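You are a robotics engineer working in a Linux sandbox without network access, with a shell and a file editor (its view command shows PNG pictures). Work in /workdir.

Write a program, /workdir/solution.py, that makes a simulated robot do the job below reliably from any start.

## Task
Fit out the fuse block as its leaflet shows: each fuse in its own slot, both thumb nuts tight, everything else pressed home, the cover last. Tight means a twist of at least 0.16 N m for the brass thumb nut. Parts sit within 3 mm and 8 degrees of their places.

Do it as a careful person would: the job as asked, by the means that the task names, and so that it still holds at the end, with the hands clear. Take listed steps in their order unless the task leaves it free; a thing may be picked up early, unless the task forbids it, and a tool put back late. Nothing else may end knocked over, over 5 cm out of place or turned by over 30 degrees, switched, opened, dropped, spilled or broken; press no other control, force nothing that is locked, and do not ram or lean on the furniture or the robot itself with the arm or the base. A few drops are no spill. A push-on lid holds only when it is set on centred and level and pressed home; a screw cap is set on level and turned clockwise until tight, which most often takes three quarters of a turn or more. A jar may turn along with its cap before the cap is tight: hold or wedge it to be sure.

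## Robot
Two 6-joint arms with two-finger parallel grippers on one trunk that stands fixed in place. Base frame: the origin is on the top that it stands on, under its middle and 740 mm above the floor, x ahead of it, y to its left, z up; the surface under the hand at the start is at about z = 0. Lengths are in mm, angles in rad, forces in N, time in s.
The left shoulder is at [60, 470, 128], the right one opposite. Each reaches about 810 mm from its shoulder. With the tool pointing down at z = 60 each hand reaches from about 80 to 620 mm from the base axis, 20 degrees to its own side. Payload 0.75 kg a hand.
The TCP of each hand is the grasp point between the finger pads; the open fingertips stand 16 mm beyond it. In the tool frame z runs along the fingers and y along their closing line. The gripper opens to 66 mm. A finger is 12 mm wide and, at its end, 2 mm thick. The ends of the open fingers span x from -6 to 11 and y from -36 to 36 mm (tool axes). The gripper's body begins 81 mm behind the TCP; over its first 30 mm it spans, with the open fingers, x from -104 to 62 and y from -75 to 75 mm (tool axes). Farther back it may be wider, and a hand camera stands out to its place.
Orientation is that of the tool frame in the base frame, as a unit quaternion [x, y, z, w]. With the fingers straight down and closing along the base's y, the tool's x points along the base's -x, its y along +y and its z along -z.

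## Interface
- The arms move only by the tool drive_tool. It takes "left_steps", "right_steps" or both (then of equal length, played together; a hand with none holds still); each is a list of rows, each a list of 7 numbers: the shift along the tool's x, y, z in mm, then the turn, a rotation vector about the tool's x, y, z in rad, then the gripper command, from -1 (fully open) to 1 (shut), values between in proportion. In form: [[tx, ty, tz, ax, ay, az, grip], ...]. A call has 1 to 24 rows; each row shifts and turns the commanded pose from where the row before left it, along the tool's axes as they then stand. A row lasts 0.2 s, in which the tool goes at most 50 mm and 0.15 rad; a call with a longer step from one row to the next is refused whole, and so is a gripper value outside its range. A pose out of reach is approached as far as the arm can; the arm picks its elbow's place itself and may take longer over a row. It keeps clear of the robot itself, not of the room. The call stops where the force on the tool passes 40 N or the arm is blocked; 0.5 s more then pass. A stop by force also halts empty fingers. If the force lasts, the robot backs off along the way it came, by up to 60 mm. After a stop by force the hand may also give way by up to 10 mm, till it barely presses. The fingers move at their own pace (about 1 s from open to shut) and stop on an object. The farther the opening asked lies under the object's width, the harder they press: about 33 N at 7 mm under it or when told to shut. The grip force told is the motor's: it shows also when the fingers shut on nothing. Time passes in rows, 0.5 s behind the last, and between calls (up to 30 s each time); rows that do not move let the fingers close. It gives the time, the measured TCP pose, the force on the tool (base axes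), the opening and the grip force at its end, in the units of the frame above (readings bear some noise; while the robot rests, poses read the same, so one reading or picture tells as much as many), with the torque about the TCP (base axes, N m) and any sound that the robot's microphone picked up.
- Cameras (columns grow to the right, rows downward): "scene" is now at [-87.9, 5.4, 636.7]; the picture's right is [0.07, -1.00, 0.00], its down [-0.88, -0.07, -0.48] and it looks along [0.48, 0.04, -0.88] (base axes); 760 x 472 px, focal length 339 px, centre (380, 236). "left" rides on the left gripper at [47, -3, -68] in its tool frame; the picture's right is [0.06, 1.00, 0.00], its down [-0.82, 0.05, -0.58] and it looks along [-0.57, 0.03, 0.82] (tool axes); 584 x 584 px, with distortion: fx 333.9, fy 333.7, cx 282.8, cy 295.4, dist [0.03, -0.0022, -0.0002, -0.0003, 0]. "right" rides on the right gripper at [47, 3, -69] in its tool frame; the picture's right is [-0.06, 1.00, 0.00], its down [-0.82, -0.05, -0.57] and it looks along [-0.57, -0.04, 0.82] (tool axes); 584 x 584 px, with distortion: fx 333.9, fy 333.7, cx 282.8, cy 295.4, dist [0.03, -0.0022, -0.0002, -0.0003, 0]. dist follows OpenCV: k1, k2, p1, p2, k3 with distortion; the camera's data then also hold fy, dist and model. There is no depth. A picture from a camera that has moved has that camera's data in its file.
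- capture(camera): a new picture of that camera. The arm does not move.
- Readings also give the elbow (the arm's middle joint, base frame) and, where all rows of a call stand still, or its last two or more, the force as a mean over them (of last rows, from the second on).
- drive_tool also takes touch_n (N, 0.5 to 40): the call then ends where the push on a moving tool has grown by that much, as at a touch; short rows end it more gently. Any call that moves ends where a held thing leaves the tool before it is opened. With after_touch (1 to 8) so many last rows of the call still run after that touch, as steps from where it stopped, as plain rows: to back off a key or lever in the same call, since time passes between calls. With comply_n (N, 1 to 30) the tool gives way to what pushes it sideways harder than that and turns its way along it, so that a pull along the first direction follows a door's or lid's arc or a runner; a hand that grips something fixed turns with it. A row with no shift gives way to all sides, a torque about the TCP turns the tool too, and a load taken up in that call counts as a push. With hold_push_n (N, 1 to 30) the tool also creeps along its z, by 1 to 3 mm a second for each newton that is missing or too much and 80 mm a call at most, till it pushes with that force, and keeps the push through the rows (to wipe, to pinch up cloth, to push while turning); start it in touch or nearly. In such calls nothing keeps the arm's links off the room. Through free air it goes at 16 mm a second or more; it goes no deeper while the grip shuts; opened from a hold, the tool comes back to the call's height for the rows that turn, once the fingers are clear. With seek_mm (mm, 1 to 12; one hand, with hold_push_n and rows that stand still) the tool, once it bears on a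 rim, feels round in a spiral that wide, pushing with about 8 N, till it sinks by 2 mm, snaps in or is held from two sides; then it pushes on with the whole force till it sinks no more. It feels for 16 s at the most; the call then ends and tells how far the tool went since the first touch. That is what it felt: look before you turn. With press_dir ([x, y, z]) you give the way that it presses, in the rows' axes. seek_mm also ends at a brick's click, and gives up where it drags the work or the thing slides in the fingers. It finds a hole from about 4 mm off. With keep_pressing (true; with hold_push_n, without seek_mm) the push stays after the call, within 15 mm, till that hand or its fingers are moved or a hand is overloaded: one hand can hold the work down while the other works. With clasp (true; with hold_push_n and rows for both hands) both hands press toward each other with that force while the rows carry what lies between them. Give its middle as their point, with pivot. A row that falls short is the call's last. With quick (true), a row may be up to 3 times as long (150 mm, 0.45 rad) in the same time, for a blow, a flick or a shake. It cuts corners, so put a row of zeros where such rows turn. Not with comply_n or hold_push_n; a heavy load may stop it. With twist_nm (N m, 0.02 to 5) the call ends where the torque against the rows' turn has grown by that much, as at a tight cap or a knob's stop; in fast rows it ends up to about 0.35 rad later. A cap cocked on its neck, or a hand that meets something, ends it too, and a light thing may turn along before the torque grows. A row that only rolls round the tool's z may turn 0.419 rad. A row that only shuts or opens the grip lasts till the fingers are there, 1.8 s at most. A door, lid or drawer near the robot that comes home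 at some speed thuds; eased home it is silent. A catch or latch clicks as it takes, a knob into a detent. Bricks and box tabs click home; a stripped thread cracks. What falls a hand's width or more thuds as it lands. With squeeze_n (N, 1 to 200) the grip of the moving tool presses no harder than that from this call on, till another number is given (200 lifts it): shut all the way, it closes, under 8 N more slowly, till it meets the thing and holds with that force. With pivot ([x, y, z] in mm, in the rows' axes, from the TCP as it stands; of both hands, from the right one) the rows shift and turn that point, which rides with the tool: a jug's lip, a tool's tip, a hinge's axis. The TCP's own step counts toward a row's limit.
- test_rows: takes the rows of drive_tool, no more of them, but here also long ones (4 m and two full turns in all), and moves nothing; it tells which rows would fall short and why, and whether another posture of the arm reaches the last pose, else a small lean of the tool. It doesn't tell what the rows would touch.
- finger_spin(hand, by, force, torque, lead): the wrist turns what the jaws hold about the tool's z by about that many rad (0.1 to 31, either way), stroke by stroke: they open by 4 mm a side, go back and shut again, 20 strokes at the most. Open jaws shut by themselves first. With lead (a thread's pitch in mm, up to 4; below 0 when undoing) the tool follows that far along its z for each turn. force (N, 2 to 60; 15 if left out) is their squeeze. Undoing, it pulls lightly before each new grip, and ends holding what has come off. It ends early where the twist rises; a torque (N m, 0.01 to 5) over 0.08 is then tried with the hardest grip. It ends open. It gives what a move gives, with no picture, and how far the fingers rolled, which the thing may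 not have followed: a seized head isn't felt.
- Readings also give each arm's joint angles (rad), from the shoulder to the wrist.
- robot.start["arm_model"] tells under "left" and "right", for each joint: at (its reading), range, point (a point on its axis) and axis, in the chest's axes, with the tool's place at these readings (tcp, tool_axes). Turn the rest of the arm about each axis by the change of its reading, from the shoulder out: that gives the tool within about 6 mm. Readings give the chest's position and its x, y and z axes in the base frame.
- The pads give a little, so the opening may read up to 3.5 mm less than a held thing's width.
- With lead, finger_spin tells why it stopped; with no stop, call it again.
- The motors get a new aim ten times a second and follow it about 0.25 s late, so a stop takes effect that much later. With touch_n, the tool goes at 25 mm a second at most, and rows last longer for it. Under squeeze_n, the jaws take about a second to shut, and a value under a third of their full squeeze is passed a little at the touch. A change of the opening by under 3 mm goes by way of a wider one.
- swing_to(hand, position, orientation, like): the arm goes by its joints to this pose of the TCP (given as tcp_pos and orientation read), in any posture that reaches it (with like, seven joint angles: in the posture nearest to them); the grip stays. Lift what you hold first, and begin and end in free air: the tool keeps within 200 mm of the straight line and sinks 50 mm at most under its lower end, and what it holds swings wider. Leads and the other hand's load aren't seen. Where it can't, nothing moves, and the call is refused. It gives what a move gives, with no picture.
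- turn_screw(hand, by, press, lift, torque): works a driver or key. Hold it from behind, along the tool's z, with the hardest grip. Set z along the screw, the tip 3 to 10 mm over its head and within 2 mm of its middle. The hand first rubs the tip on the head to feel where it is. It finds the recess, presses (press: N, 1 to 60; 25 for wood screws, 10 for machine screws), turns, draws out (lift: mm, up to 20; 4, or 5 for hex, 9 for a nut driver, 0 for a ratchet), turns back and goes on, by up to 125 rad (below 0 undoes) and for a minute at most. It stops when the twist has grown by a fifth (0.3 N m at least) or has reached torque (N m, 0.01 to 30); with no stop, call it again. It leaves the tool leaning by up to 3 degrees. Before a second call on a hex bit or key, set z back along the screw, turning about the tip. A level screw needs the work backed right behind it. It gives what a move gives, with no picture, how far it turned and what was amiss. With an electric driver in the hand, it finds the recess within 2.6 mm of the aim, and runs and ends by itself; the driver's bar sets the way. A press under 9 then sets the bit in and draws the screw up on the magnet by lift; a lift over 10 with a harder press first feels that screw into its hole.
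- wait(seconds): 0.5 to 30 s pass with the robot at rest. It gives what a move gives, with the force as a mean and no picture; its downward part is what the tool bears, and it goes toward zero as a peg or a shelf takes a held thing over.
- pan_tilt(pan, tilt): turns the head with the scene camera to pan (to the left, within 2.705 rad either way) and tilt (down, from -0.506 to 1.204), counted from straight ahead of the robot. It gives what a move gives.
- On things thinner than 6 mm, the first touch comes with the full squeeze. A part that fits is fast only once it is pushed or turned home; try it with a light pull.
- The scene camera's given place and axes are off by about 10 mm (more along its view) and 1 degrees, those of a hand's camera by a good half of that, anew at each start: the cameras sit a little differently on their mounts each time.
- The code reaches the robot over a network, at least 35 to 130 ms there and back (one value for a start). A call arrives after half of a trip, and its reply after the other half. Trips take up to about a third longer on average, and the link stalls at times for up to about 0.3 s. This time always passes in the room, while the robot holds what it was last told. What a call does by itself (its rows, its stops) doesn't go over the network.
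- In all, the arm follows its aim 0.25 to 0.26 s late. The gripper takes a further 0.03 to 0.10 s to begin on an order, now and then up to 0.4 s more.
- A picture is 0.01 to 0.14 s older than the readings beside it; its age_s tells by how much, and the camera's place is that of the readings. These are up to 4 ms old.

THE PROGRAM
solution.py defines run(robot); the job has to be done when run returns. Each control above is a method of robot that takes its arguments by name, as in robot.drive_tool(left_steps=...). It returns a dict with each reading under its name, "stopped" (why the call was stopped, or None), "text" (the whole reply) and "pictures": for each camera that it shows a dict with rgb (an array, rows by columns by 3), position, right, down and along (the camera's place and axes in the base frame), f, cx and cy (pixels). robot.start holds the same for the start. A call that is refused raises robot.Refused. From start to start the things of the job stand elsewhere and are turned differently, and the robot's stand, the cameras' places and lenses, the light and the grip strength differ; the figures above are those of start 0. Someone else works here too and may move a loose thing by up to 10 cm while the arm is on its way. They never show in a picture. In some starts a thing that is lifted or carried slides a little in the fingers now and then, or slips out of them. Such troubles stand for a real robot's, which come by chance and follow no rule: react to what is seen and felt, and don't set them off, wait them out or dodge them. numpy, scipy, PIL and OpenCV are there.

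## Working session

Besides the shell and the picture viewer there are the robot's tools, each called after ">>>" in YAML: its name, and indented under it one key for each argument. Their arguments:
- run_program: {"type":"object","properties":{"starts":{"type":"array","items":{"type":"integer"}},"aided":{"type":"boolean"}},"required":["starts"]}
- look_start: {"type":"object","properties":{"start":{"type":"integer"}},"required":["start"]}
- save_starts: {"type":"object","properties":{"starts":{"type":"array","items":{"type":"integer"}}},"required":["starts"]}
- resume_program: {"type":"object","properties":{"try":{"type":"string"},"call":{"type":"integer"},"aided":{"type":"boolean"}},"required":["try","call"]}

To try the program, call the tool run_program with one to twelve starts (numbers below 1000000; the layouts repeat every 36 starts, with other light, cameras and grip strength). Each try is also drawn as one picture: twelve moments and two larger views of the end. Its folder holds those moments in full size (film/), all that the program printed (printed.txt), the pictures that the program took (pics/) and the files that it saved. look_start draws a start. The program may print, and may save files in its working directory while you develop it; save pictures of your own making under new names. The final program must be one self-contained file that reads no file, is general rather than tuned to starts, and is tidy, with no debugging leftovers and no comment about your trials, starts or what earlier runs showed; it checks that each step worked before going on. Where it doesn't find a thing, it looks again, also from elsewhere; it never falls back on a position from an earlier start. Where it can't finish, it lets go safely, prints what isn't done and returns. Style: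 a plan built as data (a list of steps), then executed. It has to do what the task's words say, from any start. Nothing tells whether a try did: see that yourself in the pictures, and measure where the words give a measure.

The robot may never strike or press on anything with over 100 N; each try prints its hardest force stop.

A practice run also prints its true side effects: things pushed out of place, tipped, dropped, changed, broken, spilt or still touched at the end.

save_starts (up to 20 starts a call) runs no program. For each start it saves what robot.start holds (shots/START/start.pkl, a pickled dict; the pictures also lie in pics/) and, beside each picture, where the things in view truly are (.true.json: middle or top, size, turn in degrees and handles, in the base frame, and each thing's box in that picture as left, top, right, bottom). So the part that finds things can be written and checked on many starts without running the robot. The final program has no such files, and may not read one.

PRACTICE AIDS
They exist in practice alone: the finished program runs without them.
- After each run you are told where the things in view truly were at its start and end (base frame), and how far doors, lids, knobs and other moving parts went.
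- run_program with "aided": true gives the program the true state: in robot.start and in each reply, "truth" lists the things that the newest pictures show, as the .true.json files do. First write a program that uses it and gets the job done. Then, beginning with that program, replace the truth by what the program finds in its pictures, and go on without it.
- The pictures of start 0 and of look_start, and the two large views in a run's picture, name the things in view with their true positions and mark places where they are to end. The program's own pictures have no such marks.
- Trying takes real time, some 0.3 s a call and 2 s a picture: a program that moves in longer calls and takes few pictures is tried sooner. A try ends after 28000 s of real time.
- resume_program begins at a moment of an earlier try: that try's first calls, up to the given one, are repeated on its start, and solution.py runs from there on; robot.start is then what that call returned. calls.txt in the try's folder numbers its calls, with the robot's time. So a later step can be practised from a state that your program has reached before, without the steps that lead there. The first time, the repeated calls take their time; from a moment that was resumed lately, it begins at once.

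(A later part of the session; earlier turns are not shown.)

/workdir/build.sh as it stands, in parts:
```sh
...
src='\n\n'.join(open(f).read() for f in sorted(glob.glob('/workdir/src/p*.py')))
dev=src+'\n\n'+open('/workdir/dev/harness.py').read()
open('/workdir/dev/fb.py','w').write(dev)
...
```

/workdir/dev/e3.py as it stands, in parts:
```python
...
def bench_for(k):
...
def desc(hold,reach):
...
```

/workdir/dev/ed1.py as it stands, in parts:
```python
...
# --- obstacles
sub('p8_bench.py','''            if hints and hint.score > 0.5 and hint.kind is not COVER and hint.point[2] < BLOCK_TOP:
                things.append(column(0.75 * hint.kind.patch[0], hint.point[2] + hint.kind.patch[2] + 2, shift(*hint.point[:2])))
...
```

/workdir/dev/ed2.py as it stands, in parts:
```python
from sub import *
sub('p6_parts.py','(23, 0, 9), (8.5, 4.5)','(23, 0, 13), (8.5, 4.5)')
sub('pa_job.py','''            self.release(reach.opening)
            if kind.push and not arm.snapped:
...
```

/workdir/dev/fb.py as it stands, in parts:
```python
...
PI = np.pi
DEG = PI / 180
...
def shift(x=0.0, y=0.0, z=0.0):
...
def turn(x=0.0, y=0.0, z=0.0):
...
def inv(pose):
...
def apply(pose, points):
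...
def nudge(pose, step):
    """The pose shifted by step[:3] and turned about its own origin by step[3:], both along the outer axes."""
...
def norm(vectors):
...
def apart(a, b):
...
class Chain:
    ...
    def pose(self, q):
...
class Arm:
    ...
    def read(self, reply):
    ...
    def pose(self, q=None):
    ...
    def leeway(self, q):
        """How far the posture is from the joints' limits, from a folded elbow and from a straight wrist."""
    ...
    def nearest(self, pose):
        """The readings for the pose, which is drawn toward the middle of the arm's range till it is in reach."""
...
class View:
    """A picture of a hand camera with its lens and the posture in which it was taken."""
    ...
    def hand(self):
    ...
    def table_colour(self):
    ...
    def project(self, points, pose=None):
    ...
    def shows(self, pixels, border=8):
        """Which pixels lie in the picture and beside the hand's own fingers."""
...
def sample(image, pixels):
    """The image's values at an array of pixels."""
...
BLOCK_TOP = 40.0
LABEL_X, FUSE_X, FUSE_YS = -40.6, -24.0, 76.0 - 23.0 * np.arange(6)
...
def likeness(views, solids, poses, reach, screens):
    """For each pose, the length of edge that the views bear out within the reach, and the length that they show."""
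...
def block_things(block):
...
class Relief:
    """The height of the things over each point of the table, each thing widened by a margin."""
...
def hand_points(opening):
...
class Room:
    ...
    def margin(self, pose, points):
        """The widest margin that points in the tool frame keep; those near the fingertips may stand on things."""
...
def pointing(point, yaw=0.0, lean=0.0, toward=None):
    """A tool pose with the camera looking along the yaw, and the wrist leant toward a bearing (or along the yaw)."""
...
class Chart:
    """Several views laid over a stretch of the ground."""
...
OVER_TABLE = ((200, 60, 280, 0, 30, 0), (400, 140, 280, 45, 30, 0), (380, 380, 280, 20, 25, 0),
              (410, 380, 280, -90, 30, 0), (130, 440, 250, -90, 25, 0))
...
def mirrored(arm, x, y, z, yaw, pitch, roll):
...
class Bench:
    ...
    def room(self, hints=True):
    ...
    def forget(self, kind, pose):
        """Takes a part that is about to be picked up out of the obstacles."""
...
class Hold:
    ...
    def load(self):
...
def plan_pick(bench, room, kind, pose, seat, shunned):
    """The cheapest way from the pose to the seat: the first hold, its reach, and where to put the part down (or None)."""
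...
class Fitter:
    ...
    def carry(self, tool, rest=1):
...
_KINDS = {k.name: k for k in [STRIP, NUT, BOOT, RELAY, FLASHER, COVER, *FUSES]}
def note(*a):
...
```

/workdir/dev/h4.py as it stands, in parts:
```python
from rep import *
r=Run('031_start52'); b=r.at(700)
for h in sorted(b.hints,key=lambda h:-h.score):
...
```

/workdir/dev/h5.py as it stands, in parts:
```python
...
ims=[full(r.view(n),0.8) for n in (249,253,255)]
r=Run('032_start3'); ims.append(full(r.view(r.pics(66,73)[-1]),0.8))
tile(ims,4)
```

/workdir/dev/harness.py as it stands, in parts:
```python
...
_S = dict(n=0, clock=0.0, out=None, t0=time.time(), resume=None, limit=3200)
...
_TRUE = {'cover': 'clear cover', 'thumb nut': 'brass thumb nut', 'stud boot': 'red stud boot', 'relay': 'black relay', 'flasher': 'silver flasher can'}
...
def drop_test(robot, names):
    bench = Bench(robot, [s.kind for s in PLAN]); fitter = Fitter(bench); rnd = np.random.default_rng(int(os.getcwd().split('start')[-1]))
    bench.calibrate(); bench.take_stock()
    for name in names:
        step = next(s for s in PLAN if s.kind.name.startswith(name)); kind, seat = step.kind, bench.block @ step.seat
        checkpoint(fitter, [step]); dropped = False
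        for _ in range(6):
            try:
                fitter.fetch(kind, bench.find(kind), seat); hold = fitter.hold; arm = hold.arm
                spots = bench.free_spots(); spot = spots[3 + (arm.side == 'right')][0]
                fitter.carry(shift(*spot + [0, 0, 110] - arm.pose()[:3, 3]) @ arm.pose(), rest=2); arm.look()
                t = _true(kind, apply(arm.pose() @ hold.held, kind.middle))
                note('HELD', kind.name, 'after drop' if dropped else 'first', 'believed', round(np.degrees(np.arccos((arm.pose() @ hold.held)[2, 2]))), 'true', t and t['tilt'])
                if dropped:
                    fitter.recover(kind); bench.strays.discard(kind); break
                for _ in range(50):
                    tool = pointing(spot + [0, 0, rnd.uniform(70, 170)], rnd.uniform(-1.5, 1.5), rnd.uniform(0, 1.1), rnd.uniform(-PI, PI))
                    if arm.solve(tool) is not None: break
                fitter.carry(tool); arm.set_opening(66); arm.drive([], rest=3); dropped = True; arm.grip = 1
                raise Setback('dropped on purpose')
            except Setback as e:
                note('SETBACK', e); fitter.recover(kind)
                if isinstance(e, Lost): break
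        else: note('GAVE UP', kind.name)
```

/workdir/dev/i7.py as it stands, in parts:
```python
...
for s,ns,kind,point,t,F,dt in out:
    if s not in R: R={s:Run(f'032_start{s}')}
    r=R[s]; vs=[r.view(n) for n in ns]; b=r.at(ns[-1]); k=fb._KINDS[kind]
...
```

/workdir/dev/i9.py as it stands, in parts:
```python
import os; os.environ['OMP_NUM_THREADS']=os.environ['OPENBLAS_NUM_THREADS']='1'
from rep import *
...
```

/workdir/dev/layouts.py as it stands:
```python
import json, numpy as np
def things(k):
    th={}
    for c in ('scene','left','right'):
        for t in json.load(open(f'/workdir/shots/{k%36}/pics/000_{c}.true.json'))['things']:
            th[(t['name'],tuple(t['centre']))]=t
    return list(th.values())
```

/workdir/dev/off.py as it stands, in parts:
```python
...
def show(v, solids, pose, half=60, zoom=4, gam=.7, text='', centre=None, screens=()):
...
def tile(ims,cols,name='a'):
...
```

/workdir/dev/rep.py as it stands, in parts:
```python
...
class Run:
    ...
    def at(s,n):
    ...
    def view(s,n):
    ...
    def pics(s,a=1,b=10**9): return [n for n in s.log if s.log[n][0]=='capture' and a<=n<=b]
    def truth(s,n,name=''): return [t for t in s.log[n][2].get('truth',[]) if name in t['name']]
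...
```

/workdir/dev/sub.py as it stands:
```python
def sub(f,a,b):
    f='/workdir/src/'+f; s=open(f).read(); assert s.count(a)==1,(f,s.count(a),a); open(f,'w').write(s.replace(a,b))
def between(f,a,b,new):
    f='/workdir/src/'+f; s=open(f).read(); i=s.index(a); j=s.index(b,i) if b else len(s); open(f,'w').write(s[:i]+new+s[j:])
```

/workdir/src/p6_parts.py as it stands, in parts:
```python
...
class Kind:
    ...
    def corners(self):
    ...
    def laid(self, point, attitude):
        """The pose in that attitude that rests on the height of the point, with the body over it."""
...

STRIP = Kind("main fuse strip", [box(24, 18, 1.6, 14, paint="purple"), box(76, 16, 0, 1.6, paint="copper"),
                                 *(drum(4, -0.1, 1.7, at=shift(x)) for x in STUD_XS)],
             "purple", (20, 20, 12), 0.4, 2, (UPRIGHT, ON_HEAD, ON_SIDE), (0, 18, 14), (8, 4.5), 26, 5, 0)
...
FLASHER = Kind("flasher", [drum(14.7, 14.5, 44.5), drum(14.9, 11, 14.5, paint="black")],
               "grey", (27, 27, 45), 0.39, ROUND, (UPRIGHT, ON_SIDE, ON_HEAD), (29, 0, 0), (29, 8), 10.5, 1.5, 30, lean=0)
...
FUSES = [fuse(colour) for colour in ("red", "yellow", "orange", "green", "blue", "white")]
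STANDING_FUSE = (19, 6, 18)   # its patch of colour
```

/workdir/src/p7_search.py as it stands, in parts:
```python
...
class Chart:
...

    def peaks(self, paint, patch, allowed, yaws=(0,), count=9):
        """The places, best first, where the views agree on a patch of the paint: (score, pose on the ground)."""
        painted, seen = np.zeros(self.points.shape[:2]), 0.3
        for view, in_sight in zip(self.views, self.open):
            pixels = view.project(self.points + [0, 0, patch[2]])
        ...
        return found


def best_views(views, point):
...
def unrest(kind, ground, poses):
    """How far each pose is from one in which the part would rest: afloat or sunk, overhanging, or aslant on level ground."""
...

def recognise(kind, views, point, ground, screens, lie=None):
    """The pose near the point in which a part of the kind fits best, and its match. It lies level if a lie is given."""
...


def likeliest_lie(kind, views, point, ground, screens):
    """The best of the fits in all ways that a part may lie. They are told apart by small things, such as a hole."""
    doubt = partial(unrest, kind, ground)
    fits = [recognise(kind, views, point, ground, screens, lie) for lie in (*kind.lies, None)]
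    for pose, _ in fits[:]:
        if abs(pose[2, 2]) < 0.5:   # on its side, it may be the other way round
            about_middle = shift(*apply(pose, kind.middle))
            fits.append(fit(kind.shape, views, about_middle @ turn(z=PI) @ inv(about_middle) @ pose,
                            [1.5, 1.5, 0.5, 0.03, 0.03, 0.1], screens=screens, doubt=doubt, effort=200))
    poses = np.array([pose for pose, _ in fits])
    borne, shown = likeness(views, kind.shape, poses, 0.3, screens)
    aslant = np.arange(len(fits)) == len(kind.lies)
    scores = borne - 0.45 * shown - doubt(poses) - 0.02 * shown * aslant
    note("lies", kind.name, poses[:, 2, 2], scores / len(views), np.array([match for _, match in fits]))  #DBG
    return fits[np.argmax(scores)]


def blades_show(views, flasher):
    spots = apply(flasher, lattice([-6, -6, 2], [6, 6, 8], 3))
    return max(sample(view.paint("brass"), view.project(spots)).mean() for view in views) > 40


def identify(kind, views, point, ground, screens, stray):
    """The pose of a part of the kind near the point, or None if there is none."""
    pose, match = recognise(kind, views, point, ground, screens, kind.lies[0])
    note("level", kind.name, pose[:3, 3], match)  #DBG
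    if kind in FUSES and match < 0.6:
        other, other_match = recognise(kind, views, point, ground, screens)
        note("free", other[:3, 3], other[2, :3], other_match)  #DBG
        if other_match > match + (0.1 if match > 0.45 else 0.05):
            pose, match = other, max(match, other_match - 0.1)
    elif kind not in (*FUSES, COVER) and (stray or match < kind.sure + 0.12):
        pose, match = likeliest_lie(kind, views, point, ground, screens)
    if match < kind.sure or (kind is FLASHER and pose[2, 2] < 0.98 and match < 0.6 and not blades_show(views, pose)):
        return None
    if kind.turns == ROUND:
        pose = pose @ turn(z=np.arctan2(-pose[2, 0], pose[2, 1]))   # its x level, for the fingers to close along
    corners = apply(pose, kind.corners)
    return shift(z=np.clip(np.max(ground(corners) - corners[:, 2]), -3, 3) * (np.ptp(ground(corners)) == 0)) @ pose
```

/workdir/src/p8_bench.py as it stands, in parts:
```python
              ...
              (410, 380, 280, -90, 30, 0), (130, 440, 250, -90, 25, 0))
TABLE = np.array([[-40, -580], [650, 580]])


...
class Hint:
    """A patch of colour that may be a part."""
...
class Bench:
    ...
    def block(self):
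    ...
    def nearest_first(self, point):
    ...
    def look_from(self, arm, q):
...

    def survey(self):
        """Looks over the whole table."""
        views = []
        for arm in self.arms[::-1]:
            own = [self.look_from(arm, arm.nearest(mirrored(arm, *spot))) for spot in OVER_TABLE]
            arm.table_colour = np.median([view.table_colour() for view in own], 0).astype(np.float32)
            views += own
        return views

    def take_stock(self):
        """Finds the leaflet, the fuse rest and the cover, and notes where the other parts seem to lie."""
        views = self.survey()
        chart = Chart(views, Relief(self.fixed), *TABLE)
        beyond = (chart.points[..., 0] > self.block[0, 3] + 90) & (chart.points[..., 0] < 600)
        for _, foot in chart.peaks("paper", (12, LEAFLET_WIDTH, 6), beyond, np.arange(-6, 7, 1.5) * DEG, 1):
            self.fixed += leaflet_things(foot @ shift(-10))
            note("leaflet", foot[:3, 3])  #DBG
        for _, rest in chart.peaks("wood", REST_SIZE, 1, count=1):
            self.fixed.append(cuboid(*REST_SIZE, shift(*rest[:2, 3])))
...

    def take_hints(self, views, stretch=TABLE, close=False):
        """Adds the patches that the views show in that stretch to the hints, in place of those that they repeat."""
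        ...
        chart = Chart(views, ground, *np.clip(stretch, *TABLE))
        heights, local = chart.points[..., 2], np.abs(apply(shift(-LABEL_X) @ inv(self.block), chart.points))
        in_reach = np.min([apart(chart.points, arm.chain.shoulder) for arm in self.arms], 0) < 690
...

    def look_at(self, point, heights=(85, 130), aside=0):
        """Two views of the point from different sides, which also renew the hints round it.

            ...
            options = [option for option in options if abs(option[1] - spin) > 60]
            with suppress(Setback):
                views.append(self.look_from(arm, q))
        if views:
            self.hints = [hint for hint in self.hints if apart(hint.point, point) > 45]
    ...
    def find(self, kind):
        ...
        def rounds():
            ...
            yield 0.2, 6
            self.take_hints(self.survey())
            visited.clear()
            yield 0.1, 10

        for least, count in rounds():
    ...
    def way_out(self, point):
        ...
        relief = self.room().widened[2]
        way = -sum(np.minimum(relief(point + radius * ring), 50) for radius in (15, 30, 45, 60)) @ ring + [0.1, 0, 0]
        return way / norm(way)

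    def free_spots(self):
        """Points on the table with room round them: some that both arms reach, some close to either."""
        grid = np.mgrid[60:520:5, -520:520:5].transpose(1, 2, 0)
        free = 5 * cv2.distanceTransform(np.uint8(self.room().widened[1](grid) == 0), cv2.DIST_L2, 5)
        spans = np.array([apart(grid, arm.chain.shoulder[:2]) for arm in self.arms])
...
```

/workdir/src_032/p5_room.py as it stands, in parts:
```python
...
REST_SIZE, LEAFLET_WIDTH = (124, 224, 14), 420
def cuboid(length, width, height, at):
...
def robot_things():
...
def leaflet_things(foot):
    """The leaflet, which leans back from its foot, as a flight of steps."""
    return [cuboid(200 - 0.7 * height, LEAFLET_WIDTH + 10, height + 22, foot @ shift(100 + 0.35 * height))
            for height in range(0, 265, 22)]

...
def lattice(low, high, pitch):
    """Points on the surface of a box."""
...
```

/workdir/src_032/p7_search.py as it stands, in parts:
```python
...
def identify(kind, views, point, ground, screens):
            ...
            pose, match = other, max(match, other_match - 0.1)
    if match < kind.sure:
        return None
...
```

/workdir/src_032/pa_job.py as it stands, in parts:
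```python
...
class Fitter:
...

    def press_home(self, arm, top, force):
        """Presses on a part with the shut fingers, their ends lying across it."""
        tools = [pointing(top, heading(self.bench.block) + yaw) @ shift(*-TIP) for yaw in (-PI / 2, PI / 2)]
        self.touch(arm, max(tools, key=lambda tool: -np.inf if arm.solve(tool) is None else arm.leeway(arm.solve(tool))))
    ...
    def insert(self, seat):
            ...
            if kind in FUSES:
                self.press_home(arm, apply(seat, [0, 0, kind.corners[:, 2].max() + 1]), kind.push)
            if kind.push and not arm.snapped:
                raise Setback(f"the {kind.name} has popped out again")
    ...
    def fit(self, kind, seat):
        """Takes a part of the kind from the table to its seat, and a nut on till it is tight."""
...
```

View /workdir/view/a.png

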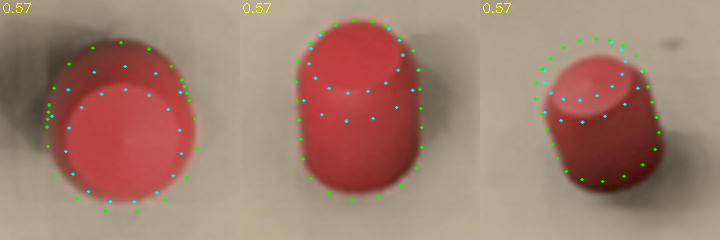

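```bash
cd /workdir/dev && cat > j1.py <<'E'
from rep import *
R=Run('032_start4'); b=R.at(50); v0={a:R.view(n) for n in R.pics(1,45) for a in [R.view(n).arm]}
b=R.at(50)
def cover(spots):
    vs=[]
    for arm in b.arms:
        for sp in spots:
            q=arm.nearest(mirrored(arm,*sp))
            if q is None: print('none',sp); continue
            v=v0[arm]; pic=dict(rgb=v.rgb,f=v.focal[0],fy=v.focal[1],cx=v.centre[0],cy=v.centre[1],dist=v.dist)
            arm.opening=66; vs.append(View(pic,arm,q))
            if arm is b.arms[0]: print(sp,'miss',norm((arm.pose(q)-mirrored(arm,*sp))[:3,3]).round(),'leeway %.2f'%arm.leeway(q),'margin',b.room().margin(arm.pose(q),hand_points(66)))
    g=Relief(b.fixed); ch=Chart(vs,g,[-120,-700],[720,700]); n=0
    for v,o in zip(vs,ch.open):
        P=ch.points+[0,0,15]; n=n+(o&v.shows(v.project(P))&(norm(P-v.pose[:3,3])<520))
    im=np.uint8(np.array([[200,0,0],[220,200,0],[0,160,0],[0,110,0]])[np.minimum(n,3)]); im[ch.points[...,2]>1]//=2
    return im[::-1,::-1].copy()
extra=eval(sys.argv[1])
tile([cover(OVER_TABLE),cover(extra)],2)
E
python3 j1.py "((170,170,230,180,20,0),(270,300,230,150,25,0),(90,200,250,120,10,0),(300,520,250,100,10,0),(480,480,230,20,0,0))" | head -20
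```

```text
(200, 60, 280, 0, 30, 0) miss 0.0 leeway 0.11 margin 22
(400, 140, 280, 45, 30, 0) miss 0.0 leeway 0.23 margin 22
(380, 380, 280, 20, 25, 0) miss 0.0 leeway 0.08 margin 22
(410, 380, 280, -90, 30, 0) miss 0.0 leeway 0.26 margin 22
(130, 440, 250, -90, 25, 0) miss 0.0 leeway 0.10 margin 22
(170, 170, 230, 180, 20, 0) miss 0.0 leeway 0.71 margin 22
(270, 300, 230, 150, 25, 0) miss 0.0 leeway 0.19 margin 22
(90, 200, 250, 120, 10, 0) miss 0.0 leeway 0.41 margin 22
(300, 520, 250, 100, 10, 0) miss 0.0 leeway 0.53 margin 22
(480, 480, 230, 20, 0, 0) miss 0.0 leeway 0.54 margin 22
```

View /workdir/view/a.png

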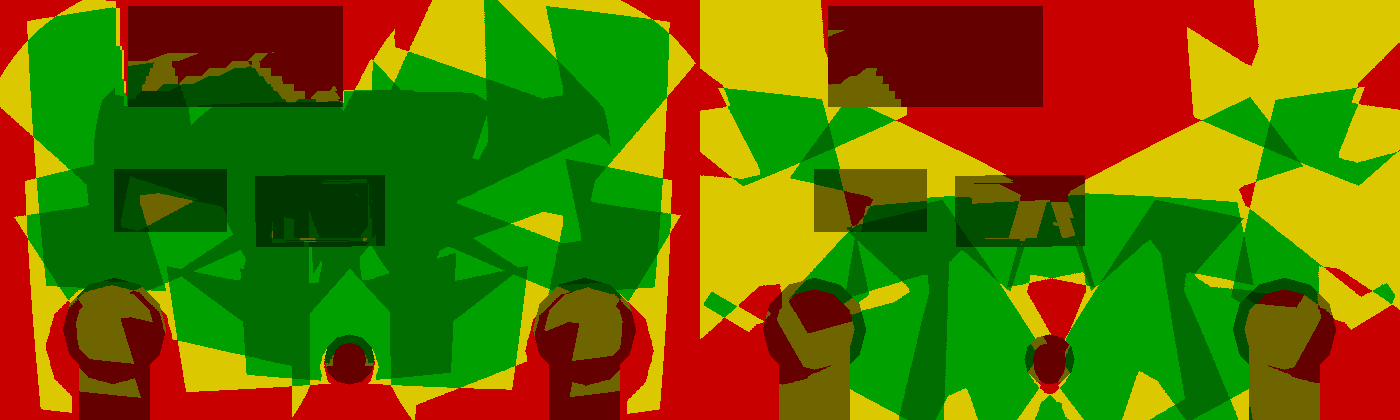

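```bash
cd /workdir/dev && python3 - <<'E'
from sub import *
# search
sub('p7_search.py','''    def peaks(self, paint, patch, allowed, yaws=(0,), count=9):
        """The places, best first, where the views agree on a patch of the paint: (score, pose on the ground)."""
''','''    def peaks(self, paint, patch, allowed, count, yaws=None):
        """The places, best first, where the views agree on a patch of the paint: (score, pose on the ground)."""
        if yaws is None:
            yaws = np.arange(1 if patch[0] == patch[1] else 12) * PI / 12
''')
between('p7_search.py','def recognise(','def likeliest_lie','''def blades_show(views, flasher):
    spots = apply(flasher, lattice([-6, -6, 2], [6, 6, 8], 3))
    return max(sample(view.paint("brass"), view.project(spots)).mean() for view in views) > 40


def settle_shape(kind, views, starts, spread, ground, screens, effort):
    """Fits a part that rests on the ground. The flasher's can mirrors all round it; tipped over, its blades must show."""
    pose, match = fit(kind.shape, views, starts, spread, screens=screens, doubt=partial(unrest, kind, ground), effort=effort)
    mirage = kind is FLASHER and pose[2, 2] < 0.98 and match < 0.6 and not blades_show(views, pose)
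    return pose, match / 2 if mirage else match


def recognise(kind, views, point, ground, screens, lie=None):
    """The pose near the point in which a part of the kind fits best, and its match. It lies level if a lie is given."""
    random = np.random.default_rng(0)
    lies, count, tilt = (kind.lies[:1] + kind.lies, 600, 0.35) if lie is None else ([lie], 40, 0)
    starts = []
    for i in range(count):
        attitude = turn(*random.normal(size=2) * tilt * (i % 3 > 0)) @ turn(z=2 * PI * i / count) @ lies[i % len(lies)]
        spot = point + random.normal(size=3) * 2.5
        if kind is FLASHER and i % 2:   # the point may be that of its blades
            spot += apply(attitude, kind.middle - [0, 0, 6])
        starts.append(kind.laid(np.r_[spot[:2], ground(spot)], attitude))
    spread, effort = ([2, 2, 2, 0.2, 0.2, 0.2], 4000) if lie is None else ([2.5, 2.5, 1, 0, 0, 0.1], 500)
    return settle_shape(kind, views, starts, spread, ground, screens, effort)


''')
between('p7_search.py','def likeliest_lie','def identify','''def likeliest_lie(kind, views, point, ground, screens):
    """The best of the fits in all ways that a part may lie. They are told apart by small things, such as a hole."""
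    fits = [recognise(kind, views, point, ground, screens, lie) for lie in (None, *kind.lies)]
    for pose, _ in fits[:]:
        if abs(pose[2, 2]) < 0.5:   # on its side, it may be the other way round
            middle = shift(*apply(pose, kind.middle))
            other_way = middle @ turn(z=PI) @ inv(middle) @ pose
            fits.append(settle_shape(kind, views, other_way, [1.5, 1.5, 0.5, 0.03, 0.03, 0.1], ground, screens, 200))
    poses, matches = map(np.array, zip(*fits))
    borne, shown = likeness(views, kind.shape, poses, 0.3, screens)
    scores = borne - 0.45 * shown - unrest(kind, ground, poses)
    scores[0] -= 0.02 * shown[0]
    note("lies", kind.name, poses[:, 2, 2], scores / len(views), matches)  #DBG
    best = poses[np.argmax(scores)]
    return best, matches[poses[:, :3, 2] @ best[:3, 2] > 0.99].max()


''')
sub('p7_search.py','''    if match < kind.sure or (kind is FLASHER and pose[2, 2] < 0.98 and match < 0.6 and not blades_show(views, pose)):''','''    if match < kind.sure:''')
sub('p6_parts.py','''STANDING_FUSE = (19, 6, 18)   # its patch of colour
''','''STANDING_FUSE = (19, 6, 18)   # its patch of colour
TIPPED_PATCHES = ((STRIP, "copper", (76, 16, 14)), (FLASHER, "brass", (10, 10, 15)), (FLASHER, "brass", (10, 10, 39)))
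''')
# wall
sub('p5_room.py','''    """The leaflet, which leans back from its foot, as a flight of steps."""
    return [cuboid(200 - 0.7 * height, LEAFLET_WIDTH + 10, height + 22, foot @ shift(100 + 0.35 * height))
            for height in range(0, 265, 22)]''','''    """The leaflet, which leans back from its foot, as a flight of steps, and the wall that may stand behind it."""
    steps = [cuboid(200 - 0.7 * height, LEAFLET_WIDTH + 10, height + 22, foot @ shift(100 + 0.35 * height))
             for height in range(0, 265, 22)]
    return steps + [cuboid(400, 2000, 600, shift(foot[0, 3] + 400))]''')
# bench
sub('p8_bench.py','''TABLE = np.array([[-40, -580], [650, 580]])
''','''ROUND_ROBOT = ((170, 170, 230, 180, 20, 0), (270, 300, 230, 150, 25, 0), (300, 520, 250, 100, 10, 0))
TABLE = np.array([[-110, -690], [700, 690]])
''')
sub('p8_bench.py','''    def survey(self):
        """Looks over the whole table."""
        views = []
        for arm in self.arms[::-1]:
            own = [self.look_from(arm, arm.nearest(mirrored(arm, *spot))) for spot in OVER_TABLE]
            arm.table_colour = np.median([view.table_colour() for view in own], 0).astype(np.float32)
            views += own
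        return views
''','''    def survey(self, spots):
        return [self.look_from(arm, arm.nearest(mirrored(arm, *spot))) for arm in self.arms[::-1] for spot in spots]
''')
sub('p8_bench.py','''        views = self.survey()
        chart''','''        views = self.survey(OVER_TABLE)
        for arm in self.arms:
            arm.table_colour = np.float32(np.median([view.table_colour() for view in views if view.arm is arm], 0))
        chart''')
sub('p8_bench.py','''        beyond = (chart.points[..., 0] > self.block[0, 3] + 90) & (chart.points[..., 0] < 600)
        for _, foot in chart.peaks("paper", (12, LEAFLET_WIDTH, 6), beyond, np.arange(-6, 7, 1.5) * DEG, 1):''','''        x, y = chart.points[..., 0], chart.points[..., 1]
        beyond = (x > self.block[0, 3] + 90) & (x < 600) & (np.abs(y) < 400)
        for _, foot in chart.peaks("paper", (12, LEAFLET_WIDTH, 6), beyond, 1, np.arange(-6, 7, 1.5) * DEG):''')
sub('p8_bench.py','chart.peaks("wood", REST_SIZE, 1, count=1)','chart.peaks("wood", REST_SIZE, np.abs(y) < 500, 1, [0])')
between('p8_bench.py','        heights, local = chart.points','    def look_at(self','''        x, y, heights = np.moveaxis(chart.points, -1, 0)
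        in_reach = np.min([apart(chart.points, arm.chain.shoulder) for arm in self.arms], 0) < 690
        on_table = in_reach & (heights < 18) & (Relief(robot_things(), 12)(chart.points) == 0)
        off_labels = np.abs(apply(inv(self.block), chart.points)[..., 0] - LABEL_X) > 8
        laid_out = on_table & (x > -40) & (np.abs(y) < 580)
        anywhere = on_table & (np.abs(y - self.block[1, 3]) < 630) | (heights == BLOCK_TOP) & off_labels
        for kind in dict.fromkeys(self.loose):
            stray = kind in self.strays
            found = [(score, pose[:3, 3], score > 0.25)
                     for score, pose in chart.peaks(kind.paint, kind.patch, anywhere if stray else laid_out, 9)]
            if close and kind in FUSES:
                found += [(0.75 * score, pose[:3, 3], False)
                          for score, pose in chart.peaks(kind.paint, STANDING_FUSE, on_table & (heights > 0), 2)]
            for _, paint, patch in [tipped for tipped in TIPPED_PATCHES if stray and tipped[0] is kind]:
                found += [(score, pose[:3, 3], True) for score, pose in chart.peaks(paint, patch, anywhere, 3)]
            for score, point, telling in found:
                if telling and "grey" in kind.paint:   # shadows have this colour too, but not the shape
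                    score = 0.3 * score + max(recognise(kind, best_views(views, point), point, ground, self.screens, lie)[1]
                                              for lie in kind.lies[:None if stray else 1])
                same = [hint for hint in self.hints if hint.kind is kind and apart(hint.point, point) < 20]
                if score > max([0.1] + [0.7 * hint.score for hint in same]):
                    self.hints = [hint for hint in self.hints if hint not in same] + [Hint(kind, score, point)]

''')
sub('p8_bench.py','''            self.take_hints(self.survey())
            visited.clear()
            yield 0.1, 10
''','''            self.take_hints(self.survey(OVER_TABLE))
            yield 0.3, 5
            self.take_hints(self.survey(ROUND_ROBOT))
            visited.clear()
            yield 0.1, 10
''')
sub('p8_bench.py','''        grid = np.mgrid[60:520:5, -520:520:5].transpose(1, 2, 0)
''','''        grid = np.mgrid[60:500:5, -480:480:5].transpose(1, 2, 0) + [0, self.block[1, 3]]
''')
sub('p8_bench.py','''        way = -sum(np.minimum(relief(point + radius * ring), 50) for radius in (15, 30, 45, 60)) @ ring + [0.1, 0, 0]
''','''        way = -sum(np.minimum(relief(point + radius * ring), 50) for radius in (15, 30, 45, 60, 100)) @ ring
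        way += 0.1 * (self.block[:3, 3] - point) * [1, 1, 0]
''')
# job
sub('pa_job.py','''    def press_home(self, arm, top, force):
        """Presses on a part with the shut fingers, their ends lying across it."""
''','''    def press_home(self, top, force):
        """Presses on a part with the shut fingers, their ends lying across it."""
        arm = self.bench.nearest_first(top)[0]
''')
sub('pa_job.py','''                self.press_home(arm, apply(seat, [0, 0, kind.corners[:, 2].max() + 1]), kind.push)
''','''                with suppress(Setback):
                    self.press_home(apply(seat, [0, 0, kind.corners[:, 2].max() + 1]), kind.push)
''')
E
cd .. && ./build.sh && cd dev && cat > j2.py <<'E'
import os; os.environ['OMP_NUM_THREADS']=os.environ['OPENBLAS_NUM_THREADS']='1'
from rep import *
import time
for s,a,z,name in ((2,246,497,'flasher'),(3,192,361,'flasher'),(4,143,362,'flasher'),(5,80,300,'flasher'),(7,304,460,'flasher'),(14,347,520,'flasher'),(3,381,449,'main fuse strip'),(7,62,125,'main fuse strip'))[int(sys.argv[1])::2]:
    R=Run(f'032_start{s}'); k=fb._KINDS[name]; ns=R.pics(a,z)
    tr=[t for n in ns for t in R.truth(n,name)][0]; c=np.array(tr['centre'])
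    vs=[R.view(n) for n in ns]; sv=[(n,v) for n,v in zip(ns,vs) if v.hand[2,3]>235 and any(norm(v.hand[:3,3]-mirrored(v.arm,*sp)[:3,3])<20 for sp in OVER_TABLE)][:10]
    b=R.at(z); b.loose=[k]; b.strays={k}
    def report(tag,views,*args):
        b.hints=[]; t0=time.process_time(); b.take_hints(views,*args); H=sorted(b.hints,key=lambda h:-h.score)
        print(s,name[:5],c,tr['tilt'],tag,len(views),'%.0fs'%(time.process_time()-t0),[(round(float(h.score),2),'*%d'%apart(h.point,c) if apart(h.point,c)<40 else int(h.point[2])) for h in H[:8]],flush=True)
    if sv: report('survey',[v for n,v in sv])
    near=sorted([(norm(v.pose[:3,3]-c),i) for i,v in enumerate(vs) if v.shows(v.project(c),20)])[:2]
    if near: report('near %d'%near[0][0],[vs[i] for _,i in near],c[:2]+[[-140],[140]],True)
E
(timeout 280 python3 j2.py 0 & timeout 280 python3 j2.py 1; wait) 2>&1 | sort | head -30 | cut -c1-220
```

```text
14 flash [-38. 301.  22.] 180 near 508 2 2s [(0.54, 0)]
2 flash [ 32. -61.  15.] 91 near 232 2 9s [(0.52, 0), (0.48, 0), (0.44, '*30'), (0.36, '*36'), (0.15, 0), (0.14, 0), (0.12, 0), (0.12, 0)]
3 flash [269. 512.  25.] 165 near 597 2 0s []
3 main  [ -8. -45.   7.] 180 near 183 2 0s [(0.17, '*27'), (0.14, '*18')]
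3 main  [ -8. -45.   7.] 180 survey 10 1s [(0.28, '*25'), (0.17, 14), (0.13, 14)]
4 flash [ 90. 332.  15.] 91 near 422 1 4s [(0.84, '*8'), (0.69, '*22'), (0.65, '*36'), (0.49, 0), (0.47, 0), (0.46, 0), (0.34, 0)]
5 flash [ 121. -353.   15.] 91 near 174 2 4s [(0.79, '*4'), (0.71, '*20')]
5 flash [ 121. -353.   15.] 91 survey 10 29s [(0.74, '*7'), (0.61, 0), (0.52, 0), (0.47, 0), (0.4, 0), (0.37, 0), (0.35, 40), (0.34, 0)]
7 flash [ 123. -362.   15.] 91 near 172 2 11s [(0.68, '*4'), (0.52, 0), (0.5, '*16'), (0.49, 0), (0.4, 0), (0.39, 0), (0.37, 0), (0.17, 0)]
7 flash [ 123. -362.   15.] 91 survey 10 28s [(0.62, '*1'), (0.49, 0), (0.49, 0), (0.44, 0), (0.41, 0), (0.41, 0), (0.38, 0), (0.36, 0)]
7 main  [ 345. -114.    7.] 180 near 151 2 0s [(0.65, '*0'), (0.13, 0)]
7 main  [ 345. -114.    7.] 180 survey 10 1s [(0.73, '*1'), (0.3, 0), (0.26, 0)]
```

```bash
cd /workdir/dev && python3 - <<'E'
from sub import *
sub('p8_bench.py','''        on_table = in_reach & (heights < 18) & (Relief(robot_things(), 12)(chart.points) == 0)
''','''        on_table = in_reach & (heights < 18)
''')
sub('p8_bench.py','laid_out = on_table & (x > -40) & (np.abs(y) < 580)','laid_out = on_table & (x > -40) & (np.abs(y) < 580) & (Relief(robot_things(), 12)(chart.points) == 0)')
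s=open('harness.py').read()
a=s.index("                spots = bench.free_spots(); spot"); b=s.index("                fitter.carry(shift(*spot + [0, 0, 110]")
s=s[:a]+"                spot = arm.pose()[:3, 3] * [1, 1, 0]; spot += rnd.uniform(0, 0.5) * (bench.block[:3, 3] - spot) * [1, 1, 0] * (not dropped)\n"+s[b:]
s=s.replace("tool = pointing(spot + [0, 0, rnd.uniform(70, 170)], rnd.uniform(-1.5, 1.5), rnd.uniform(0, 1.1), rnd.uniform(-PI, PI))","tool = nudge(arm.pose(), np.r_[0, 0, rnd.uniform(-15, 40), rnd.normal(size=3) * 0.3])")
open('harness.py','w').write(s)
E
cd .. && cat > only.json <<'E'
{"8": ["drop", "flasher", "main", "thumb", "stud", "flasher"], "9": ["drop", "main", "flasher", "stud", "thumb", "relay"], "10": ["drop", "thumb", "flasher", "main", "stud", "blue"],
 "11": ["drop", "stud", "thumb", "flasher", "main", "white"], "12": ["drop", "flasher", "stud", "main", "thumb", "yellow"], "138": ["red", "white"]}
E
./build.sh dev && cd dev && python3 - <<'E' 2>&1 | tail -12
# the first survey still gives the same stock
from rep import *
import sys
for name in ('032_start3','031_start52','031_start43'):
    R=Run(name); st=R.states[0]; ns=R.pics(1,st['n'])[-10:]; vs=[R.view(n) for n in ns]; b=R.at(st['n']); old=list(b.hints)
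    b.fixed=robot_things()+block_things(b.block); b.hints=[]; b.cover=None; b.survey=lambda spots:vs; fb._S['out']=sys.stdout
    b.take_stock(); fb._S['out']=None
    T=R.truth(0)+[t for n in ns for t in R.truth(n)]
    res=[]
    for k in dict.fromkeys(b.loose):
        H=sorted([h for h in b.hints if h.kind is k],key=lambda h:-h.score)[:3]
        res.append(k.name[:3]+' '+' '.join('%.2f%s'%(h.score,'*' if any(t['name']==fb._TRUE.get(k.name,k.name) or k.name.split()[0] in t['name'] and 'fuse' in t['name'] and 'fuse' in k.name for t in T if apart(np.array(t['centre']),h.point)<25) else '') for h in H))
    print('; '.join(res).replace('0.','.'))
E
```

```text
   0    0.0 leaflet [432. 124.   0.]
   0    0.0 rest [216. 354.   0.]
   0    0.0 covers [(array([ 308., -300.]), np.float64(0.53)), (array([176., -43.]), np.float64(0.26)), (array([ 599., -127.]), np.float64(0.13)), (array([ 55., -19.]), np.float64(0.25)), (array([ 194., -420.]), np.float64(0.14)), (array([216., 442.]), np.float64(0.15)), (array([302., 354.]), np.float64(0.18)), (array([ 238., -587.]), np.float64(0.11)), (array([304., 317.]), np.float64(0.15))]
mai .68*; thu .83* .76* .53; stu .79* .77* .46; whi .76* .49 .40; blu .31*; gre .65*; ora .85* .19 .14; yel .83* .58 .57; red .87 .87 .59*; rel .80* .75* .46; fla .71* .61 .46; cov 1.00* .52 .45
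   0    0.0 leaflet [490. -16.   0.]
   0    0.0 rest [270. 206.   0.]
   0    0.0 covers [(array([ 389., -286.]), np.float64(0.44)), (array([ 303., -237.]), np.float64(0.2)), (array([387., 501.]), np.float64(0.16)), (array([575., 501.]), np.float64(0.2)), (array([161., 520.]), np.float64(0.11)), (array([522., 500.]), np.float64(0.21)), (array([481., 501.]), np.float64(0.18)), (array([ 190., -113.]), np.float64(0.22)), (array([ 54., -17.]), np.float64(0.19))]
mai .80*; thu .64* .57* .49; stu .66* .64* .60; whi .75* .51 .46; blu .78*; gre .86*; ora .81* .25 .18; yel .85* .36 .29; red .79* .76 .73; rel .88* .77* .50; fla .75* .70 .48; cov 1.00* .54 .53
   0    0.0 leaflet [496. -16.   0.]
   0    0.0 rest [272. 206.   0.]
   0    0.0 covers [(array([ 413., -385.]), np.float64(0.52)), (array([581., 505.]), np.float64(0.19)), (array([535., 505.]), np.float64(0.18)), (array([ 188., -242.]), np.float64(0.16)), (array([475., 505.]), np.float64(0.15)), (array([384., 502.]), np.float64(0.12)), (array([ 301., -225.]), np.float64(0.18)), (array([160., 527.]), np.float64(0.14)), (array([432., 505.]), np.float64(0.15))]
mai .86*; thu .73* .72* .28; stu .77* .74* .64; whi .87* .64 .51; blu .48*; gre .66*; ora .80* .27 .26; yel .56 .50* .47; red .86 .83 .66*; rel .80* .69* .52; fla .65* .36 .32; cov 1.00* .62 .57
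```

```bash
cd /workdir/dev && cat e3.py | head -50
```

```text
from d1 import *
from layouts import things
import json, fb
class R: pass
def bench_for(k):
    r=R(); r.start=pickle.load(open(f'/workdir/shots/{k}/start.pkl','rb'))
    b=Bench(r,[s.kind for s in PLAN]); parts=[]
    B,F=pickle.load(open('/workdir/dev/places.pkl','rb'))[k]
    b.calibration.block=B; b.fixed+=block_things(B)+leaflet_things(F)
    for t in things(k):
        c=np.array(t['centre'],float); n=t['name']
        if n=='fuse block' or 'block' in n: b.calibration.block=shift(c[0],c[1],40); b.fixed+=block_things(b.block)
        elif n=='xleaflet': b.fixed+=leaflet_things(shift(c[0],c[1])@turn(z=wrap(t['yaw']*DEG,PI/2))@shift(-96))
        elif n=='fuse rest': b.fixed.append(cuboid(*REST_SIZE,shift(c[0],c[1])))
        elif n in KIND:
            kd=KIND[n]; yaw=t['yaw']*DEG+(0 if kd is COVER else PI/2)
            p=kd.laid(np.r_[c[:2],0],turn(z=yaw)@kd.lies[0]); odd=kd in FUSES and (abs(c[2]-3)>0.6 or t['tilt']!=90)
            parts.append((kd,p,odd)); b.hints.append(Hint(kd,0.8,np.r_[c[:2],0]))
            if kd is COVER: b.cover=p
    return b,parts
def desc(hold,reach):
    return f"{hold.arm.side[0]}{np.arccos(min(1,-reach.tool[2,2]))/DEG:.0f}/{reach.cost:.1f}"
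if __name__=='__main__':
  for k in map(int,sys.argv[1:]):
    b,parts=bench_for(k); o=[]; t0=time.time()
    if b.block is None: print(k,'no block',[t['name'] for t in things(k)]); continue
    for st in PLAN:
        seat=b.block@st.seat; c=[p for p in parts if p[0] is st.kind]
        if c:
            kd,p,odd=c[0]; parts[:]=[x for x in parts if x is not c[0]]; s=kd.name[:3]+('?' if odd else '')+':'
            for _ in range(4):
                b.forget(kd,p)
                pl=plan_pick(b,b.room(),kd,p,seat,[])
                if not pl: s+='FAIL' if not odd else 'x'; break
                h,r,stage=pl; s+=desc(h,r)
                if stage is None: s+='>'+desc(h,best_reach(h,seat,b.room(),seating=True))[1:]; break
                s+='B' if stage[2,3]>30 else 'T'; p=stage
            o.append(s)
        b.fixed+=st.kind.things(seat@shift(z=-NUT_THREAD*(st.kind is NUT)))
    print(k,b.block[:2,3],*o,round(time.time()-t0),flush=True)
```

```bash
cd /workdir/dev && cat > e5.py <<'E'
import os; os.environ['OMP_NUM_THREADS']=os.environ['OPENBLAS_NUM_THREADS']='1'
from e3 import *
for k in range(int(sys.argv[1]),36,2):
    b,parts=bench_for(k); foot=pickle.load(open('places.pkl','rb'))[k][1]; o=[]
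    for kd,p,odd in parts:
        if p[0,3]<foot[0,3]-60: continue
        seat=b.block@next(s.seat for s in PLAN if s.kind is kd); hints=list(b.hints); cover=b.cover
        b.forget(kd,p); pl=plan_pick(b,b.room(),kd,p,seat,[]); b.hints=hints; b.cover=cover
        o.append(f"{kd.name[:3]}@{p[0,3]-foot[0,3]:.0f}:"+(desc(pl[0],pl[1])+('' if pl[2] is None else 'S') if pl else 'FAIL'))
    print(k,*o,[int(f) for _,f in b.free_spots()],flush=True)
E
(timeout 400 python3 e5.py 0 & timeout 400 python3 e5.py 1; wait) 2>&1 | sort -n | cut -c1-150 | head -40
```

```text
0 [60, 59, 49, 118, 130]
1 mai@-38:r0/0.6 rel@-38:l0/0.3 thu@-38:r0/0.1 stu@-7:r0/0.4 [60, 60, 64, 123, 130]
2 mai@-53:r0/0.2 rel@-59:l0/0.2 cov@-41:r0/0.1 [59, 73, 63, 113, 127]
3 rel@-42:l0/0.2 [60, 60, 60, 125, 130]
4 blu@-30:l0/2.5S fla@-43:l15/1.1S cov@5:r15/0.7 [60, 61, 60, 126, 132]
5 whi@-7:l0/0.1S cov@70:r0/0.2 [60, 60, 120, 130, 130]
6 yel@-43:l0/0.4S gre@-54:l0/2.4S fla@-60:l0/0.3 cov@-10:r15/0.7 [60, 62, 60, 120, 129]
7 mai@-53:r0/0.4 whi@-14:l0/0.6S [59, 60, 119, 120, 102]
8 ora@-43:l0/0.2S gre@-49:l0/0.5S rel@-37:l0/0.4 [60, 60, 60, 119, 123]
9 yel@-48:l0/0.5S cov@22:r0/0.2 [59, 60, 59, 122, 130]
10 stu@-56:r0/0.8 [60, 118, 62, 111, 113]
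11 whi@-60:r0/1.5S stu@-32:r0/0.1 cov@52:r0/0.1 [60, 60, 83, 129, 110]
12 ora@41:l0/0.1S red@4:l45/13.1 gre@-39:l0/0.5S thu@-30:r0/0.5 stu@103:r0/0.4 [60, 60, 60, 126, 130]
13 blu@-40:l0/0.5S gre@-46:l0/0.4S thu@-53:r15/0.9 [60, 60, 70, 100, 129]
14 blu@-11:l0/0.4S rel@-31:l0/0.4 fla@-58:l0/0.2 stu@-58:r0/0.3 [60, 60, 125, 133, 130]
15 mai@-56:r0/0.5 rel@-45:l0/0.1 [60, 120, 62, 129, 130]
16 [60, 60, 59, 117, 131]
17 thu@-44:r0/0.4 [60, 60, 65, 122, 130]
18 thu@-40:l15/0.8 cov@-10:r15/0.7 [60, 59, 112, 130, 129]
19 [60, 63, 100, 126, 127]
20 thu@-43:r15/0.8 cov@-2:r0/0.1 [60, 62, 60, 126, 131]
21 rel@-28:l0/0.1 rel@-40:l0/0.4 cov@-15:r15/0.7 [60, 60, 60, 129, 121]
22 mai@75:l0/0.2 ora@47:FAIL whi@60:l0/1.3S gre@62:l0/0.2S rel@-51:l0/0.4 rel@37:FAIL stu@179:r45/21.0S cov@45:r15/0.7 [60, 60, 80, 129, 130]
23 blu@-40:l0/1.4S stu@-49:r0/0.2 cov@103:r15/0.8 [60, 59, 95, 127, 130]
24 yel@-56:r0/0.4S gre@-55:l0/1.4S fla@-43:l0/0.1S thu@-32:r0/0.4 [60, 60, 59, 130, 114]
25 thu@-48:r0/0.1 [60, 60, 48, 130, 131]
26 mai@-56:r0/0.2 whi@-26:l45/12.3 cov@24:r0/0.1 [60, 60, 59, 123, 130]
27 fla@-52:l0/0.2 cov@-31:r0/0.2 [60, 59, 61, 126, 130]
28 whi@-47:l0/0.4S rel@-44:l0/0.1 [60, 85, 60, 101, 125]
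29 ora@-51:l0/0.7S red@-24:l0/1.4S fla@-46:r15/0.8S cov@-39:r0/0.1 [60, 60, 82, 130, 132]
30 ora@-5:l0/1.3S blu@-37:l0/1.6S fla@-44:l0/0.2S cov@-56:r0/0.1 [60, 60, 60, 129, 129]
31 ora@-58:r45/12.1 gre@-53:l0/0.2S fla@-55:l0/0.1S cov@10:r0/0.1 [59, 61, 52, 126, 110]
32 cov@38:r0/0.1 [60, 60, 125, 130, 130]
33 rel@-56:l0/0.2 thu@-18:r0/0.2 [60, 60, 120, 95, 105]
34 mai@-26:r0/0.2 ora@-45:l0/1.3S gre@-34:r0/2.9S rel@-54:l0/0.1 cov@93:r0/0.2 [60, 61, 100, 106, 129]
35 red@-56:l0/0.1S fla@-53:r0/0.2 cov@32:r0/0.2 [59, 63, 53, 126, 131]
```

```bash
cd /workdir/dev && python3 - <<'E' 2>&1 | head -20
import pickle, numpy as np
from layouts import things
P=pickle.load(open('places.pkl','rb'))
print([(k,int(P[k][1][0,3]),[int(t['centre'][0]-96) for t in things(k) if 'leaflet' in t['name']][:1]) for k in range(36)])
print([(t['name'],t['centre']) for t in things(22) if t['centre'][0]>420])
E
grep -h leaflet ../runs/03[012]_*/out.txt | awk '{printf "%s ", $4$5$6}'; grep -l places.pkl *.py
```

```text
[(0, 486, []), (1, 506, []), (2, 486, []), (3, 424, [428]), (4, 504, [509]), (5, 500, [504]), (6, 536, []), (7, 484, []), (8, 422, []), (9, 524, [526]), (10, 586, []), (11, 456, []), (12, 494, [516]), (13, 524, [526]), (14, 508, []), (15, 518, []), (16, 490, []), (17, 488, []), (18, 504, []), (19, 512, [516]), (20, 532, []), (21, 470, [472]), (22, 384, [522]), (23, 524, [528]), (24, 456, [462]), (25, 510, []), (26, 522, [524]), (27, 536, [538]), (28, 522, [529]), (29, 534, []), (30, 512, [534]), (31, 524, []), (32, 504, [511]), (33, 532, []), (34, 416, []), (35, 490, [])]
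[('main fuse strip', [459.0, 104.0, 7.0]), ('white fuse', [440.0, 254.0, 3.0]), ('green fuse', [452.0, 166.0, 3.0]), ('black relay', [421.0, 523.0, 18.0]), ('red stud boot', [563.0, -186.0, 7.0]), ('clear cover', [429.0, -93.0, 48.0]), ('leaflet', [618.0, 142.0, 133.0])]
[542.34.0.] [508.44.0.] [496.-16.0.] [432.24.0.] [532.82.0.] [490.-16.0.] [488.92.0.] [532.78.0.] [530.40.0.] [550.74.0.] [514.152.0.] [542.34.0.] [530.144.0.] [490.-16.0.] [494.-36.0.] [432.124.0.] [516.228.0.] [508.42.0.] [494.-16.0.] [550.74.0.] e3.py
e4.py
e5.py
f2.py
```

```bash
cd /workdir; ./build.sh dev
```

```text
(no output)
```

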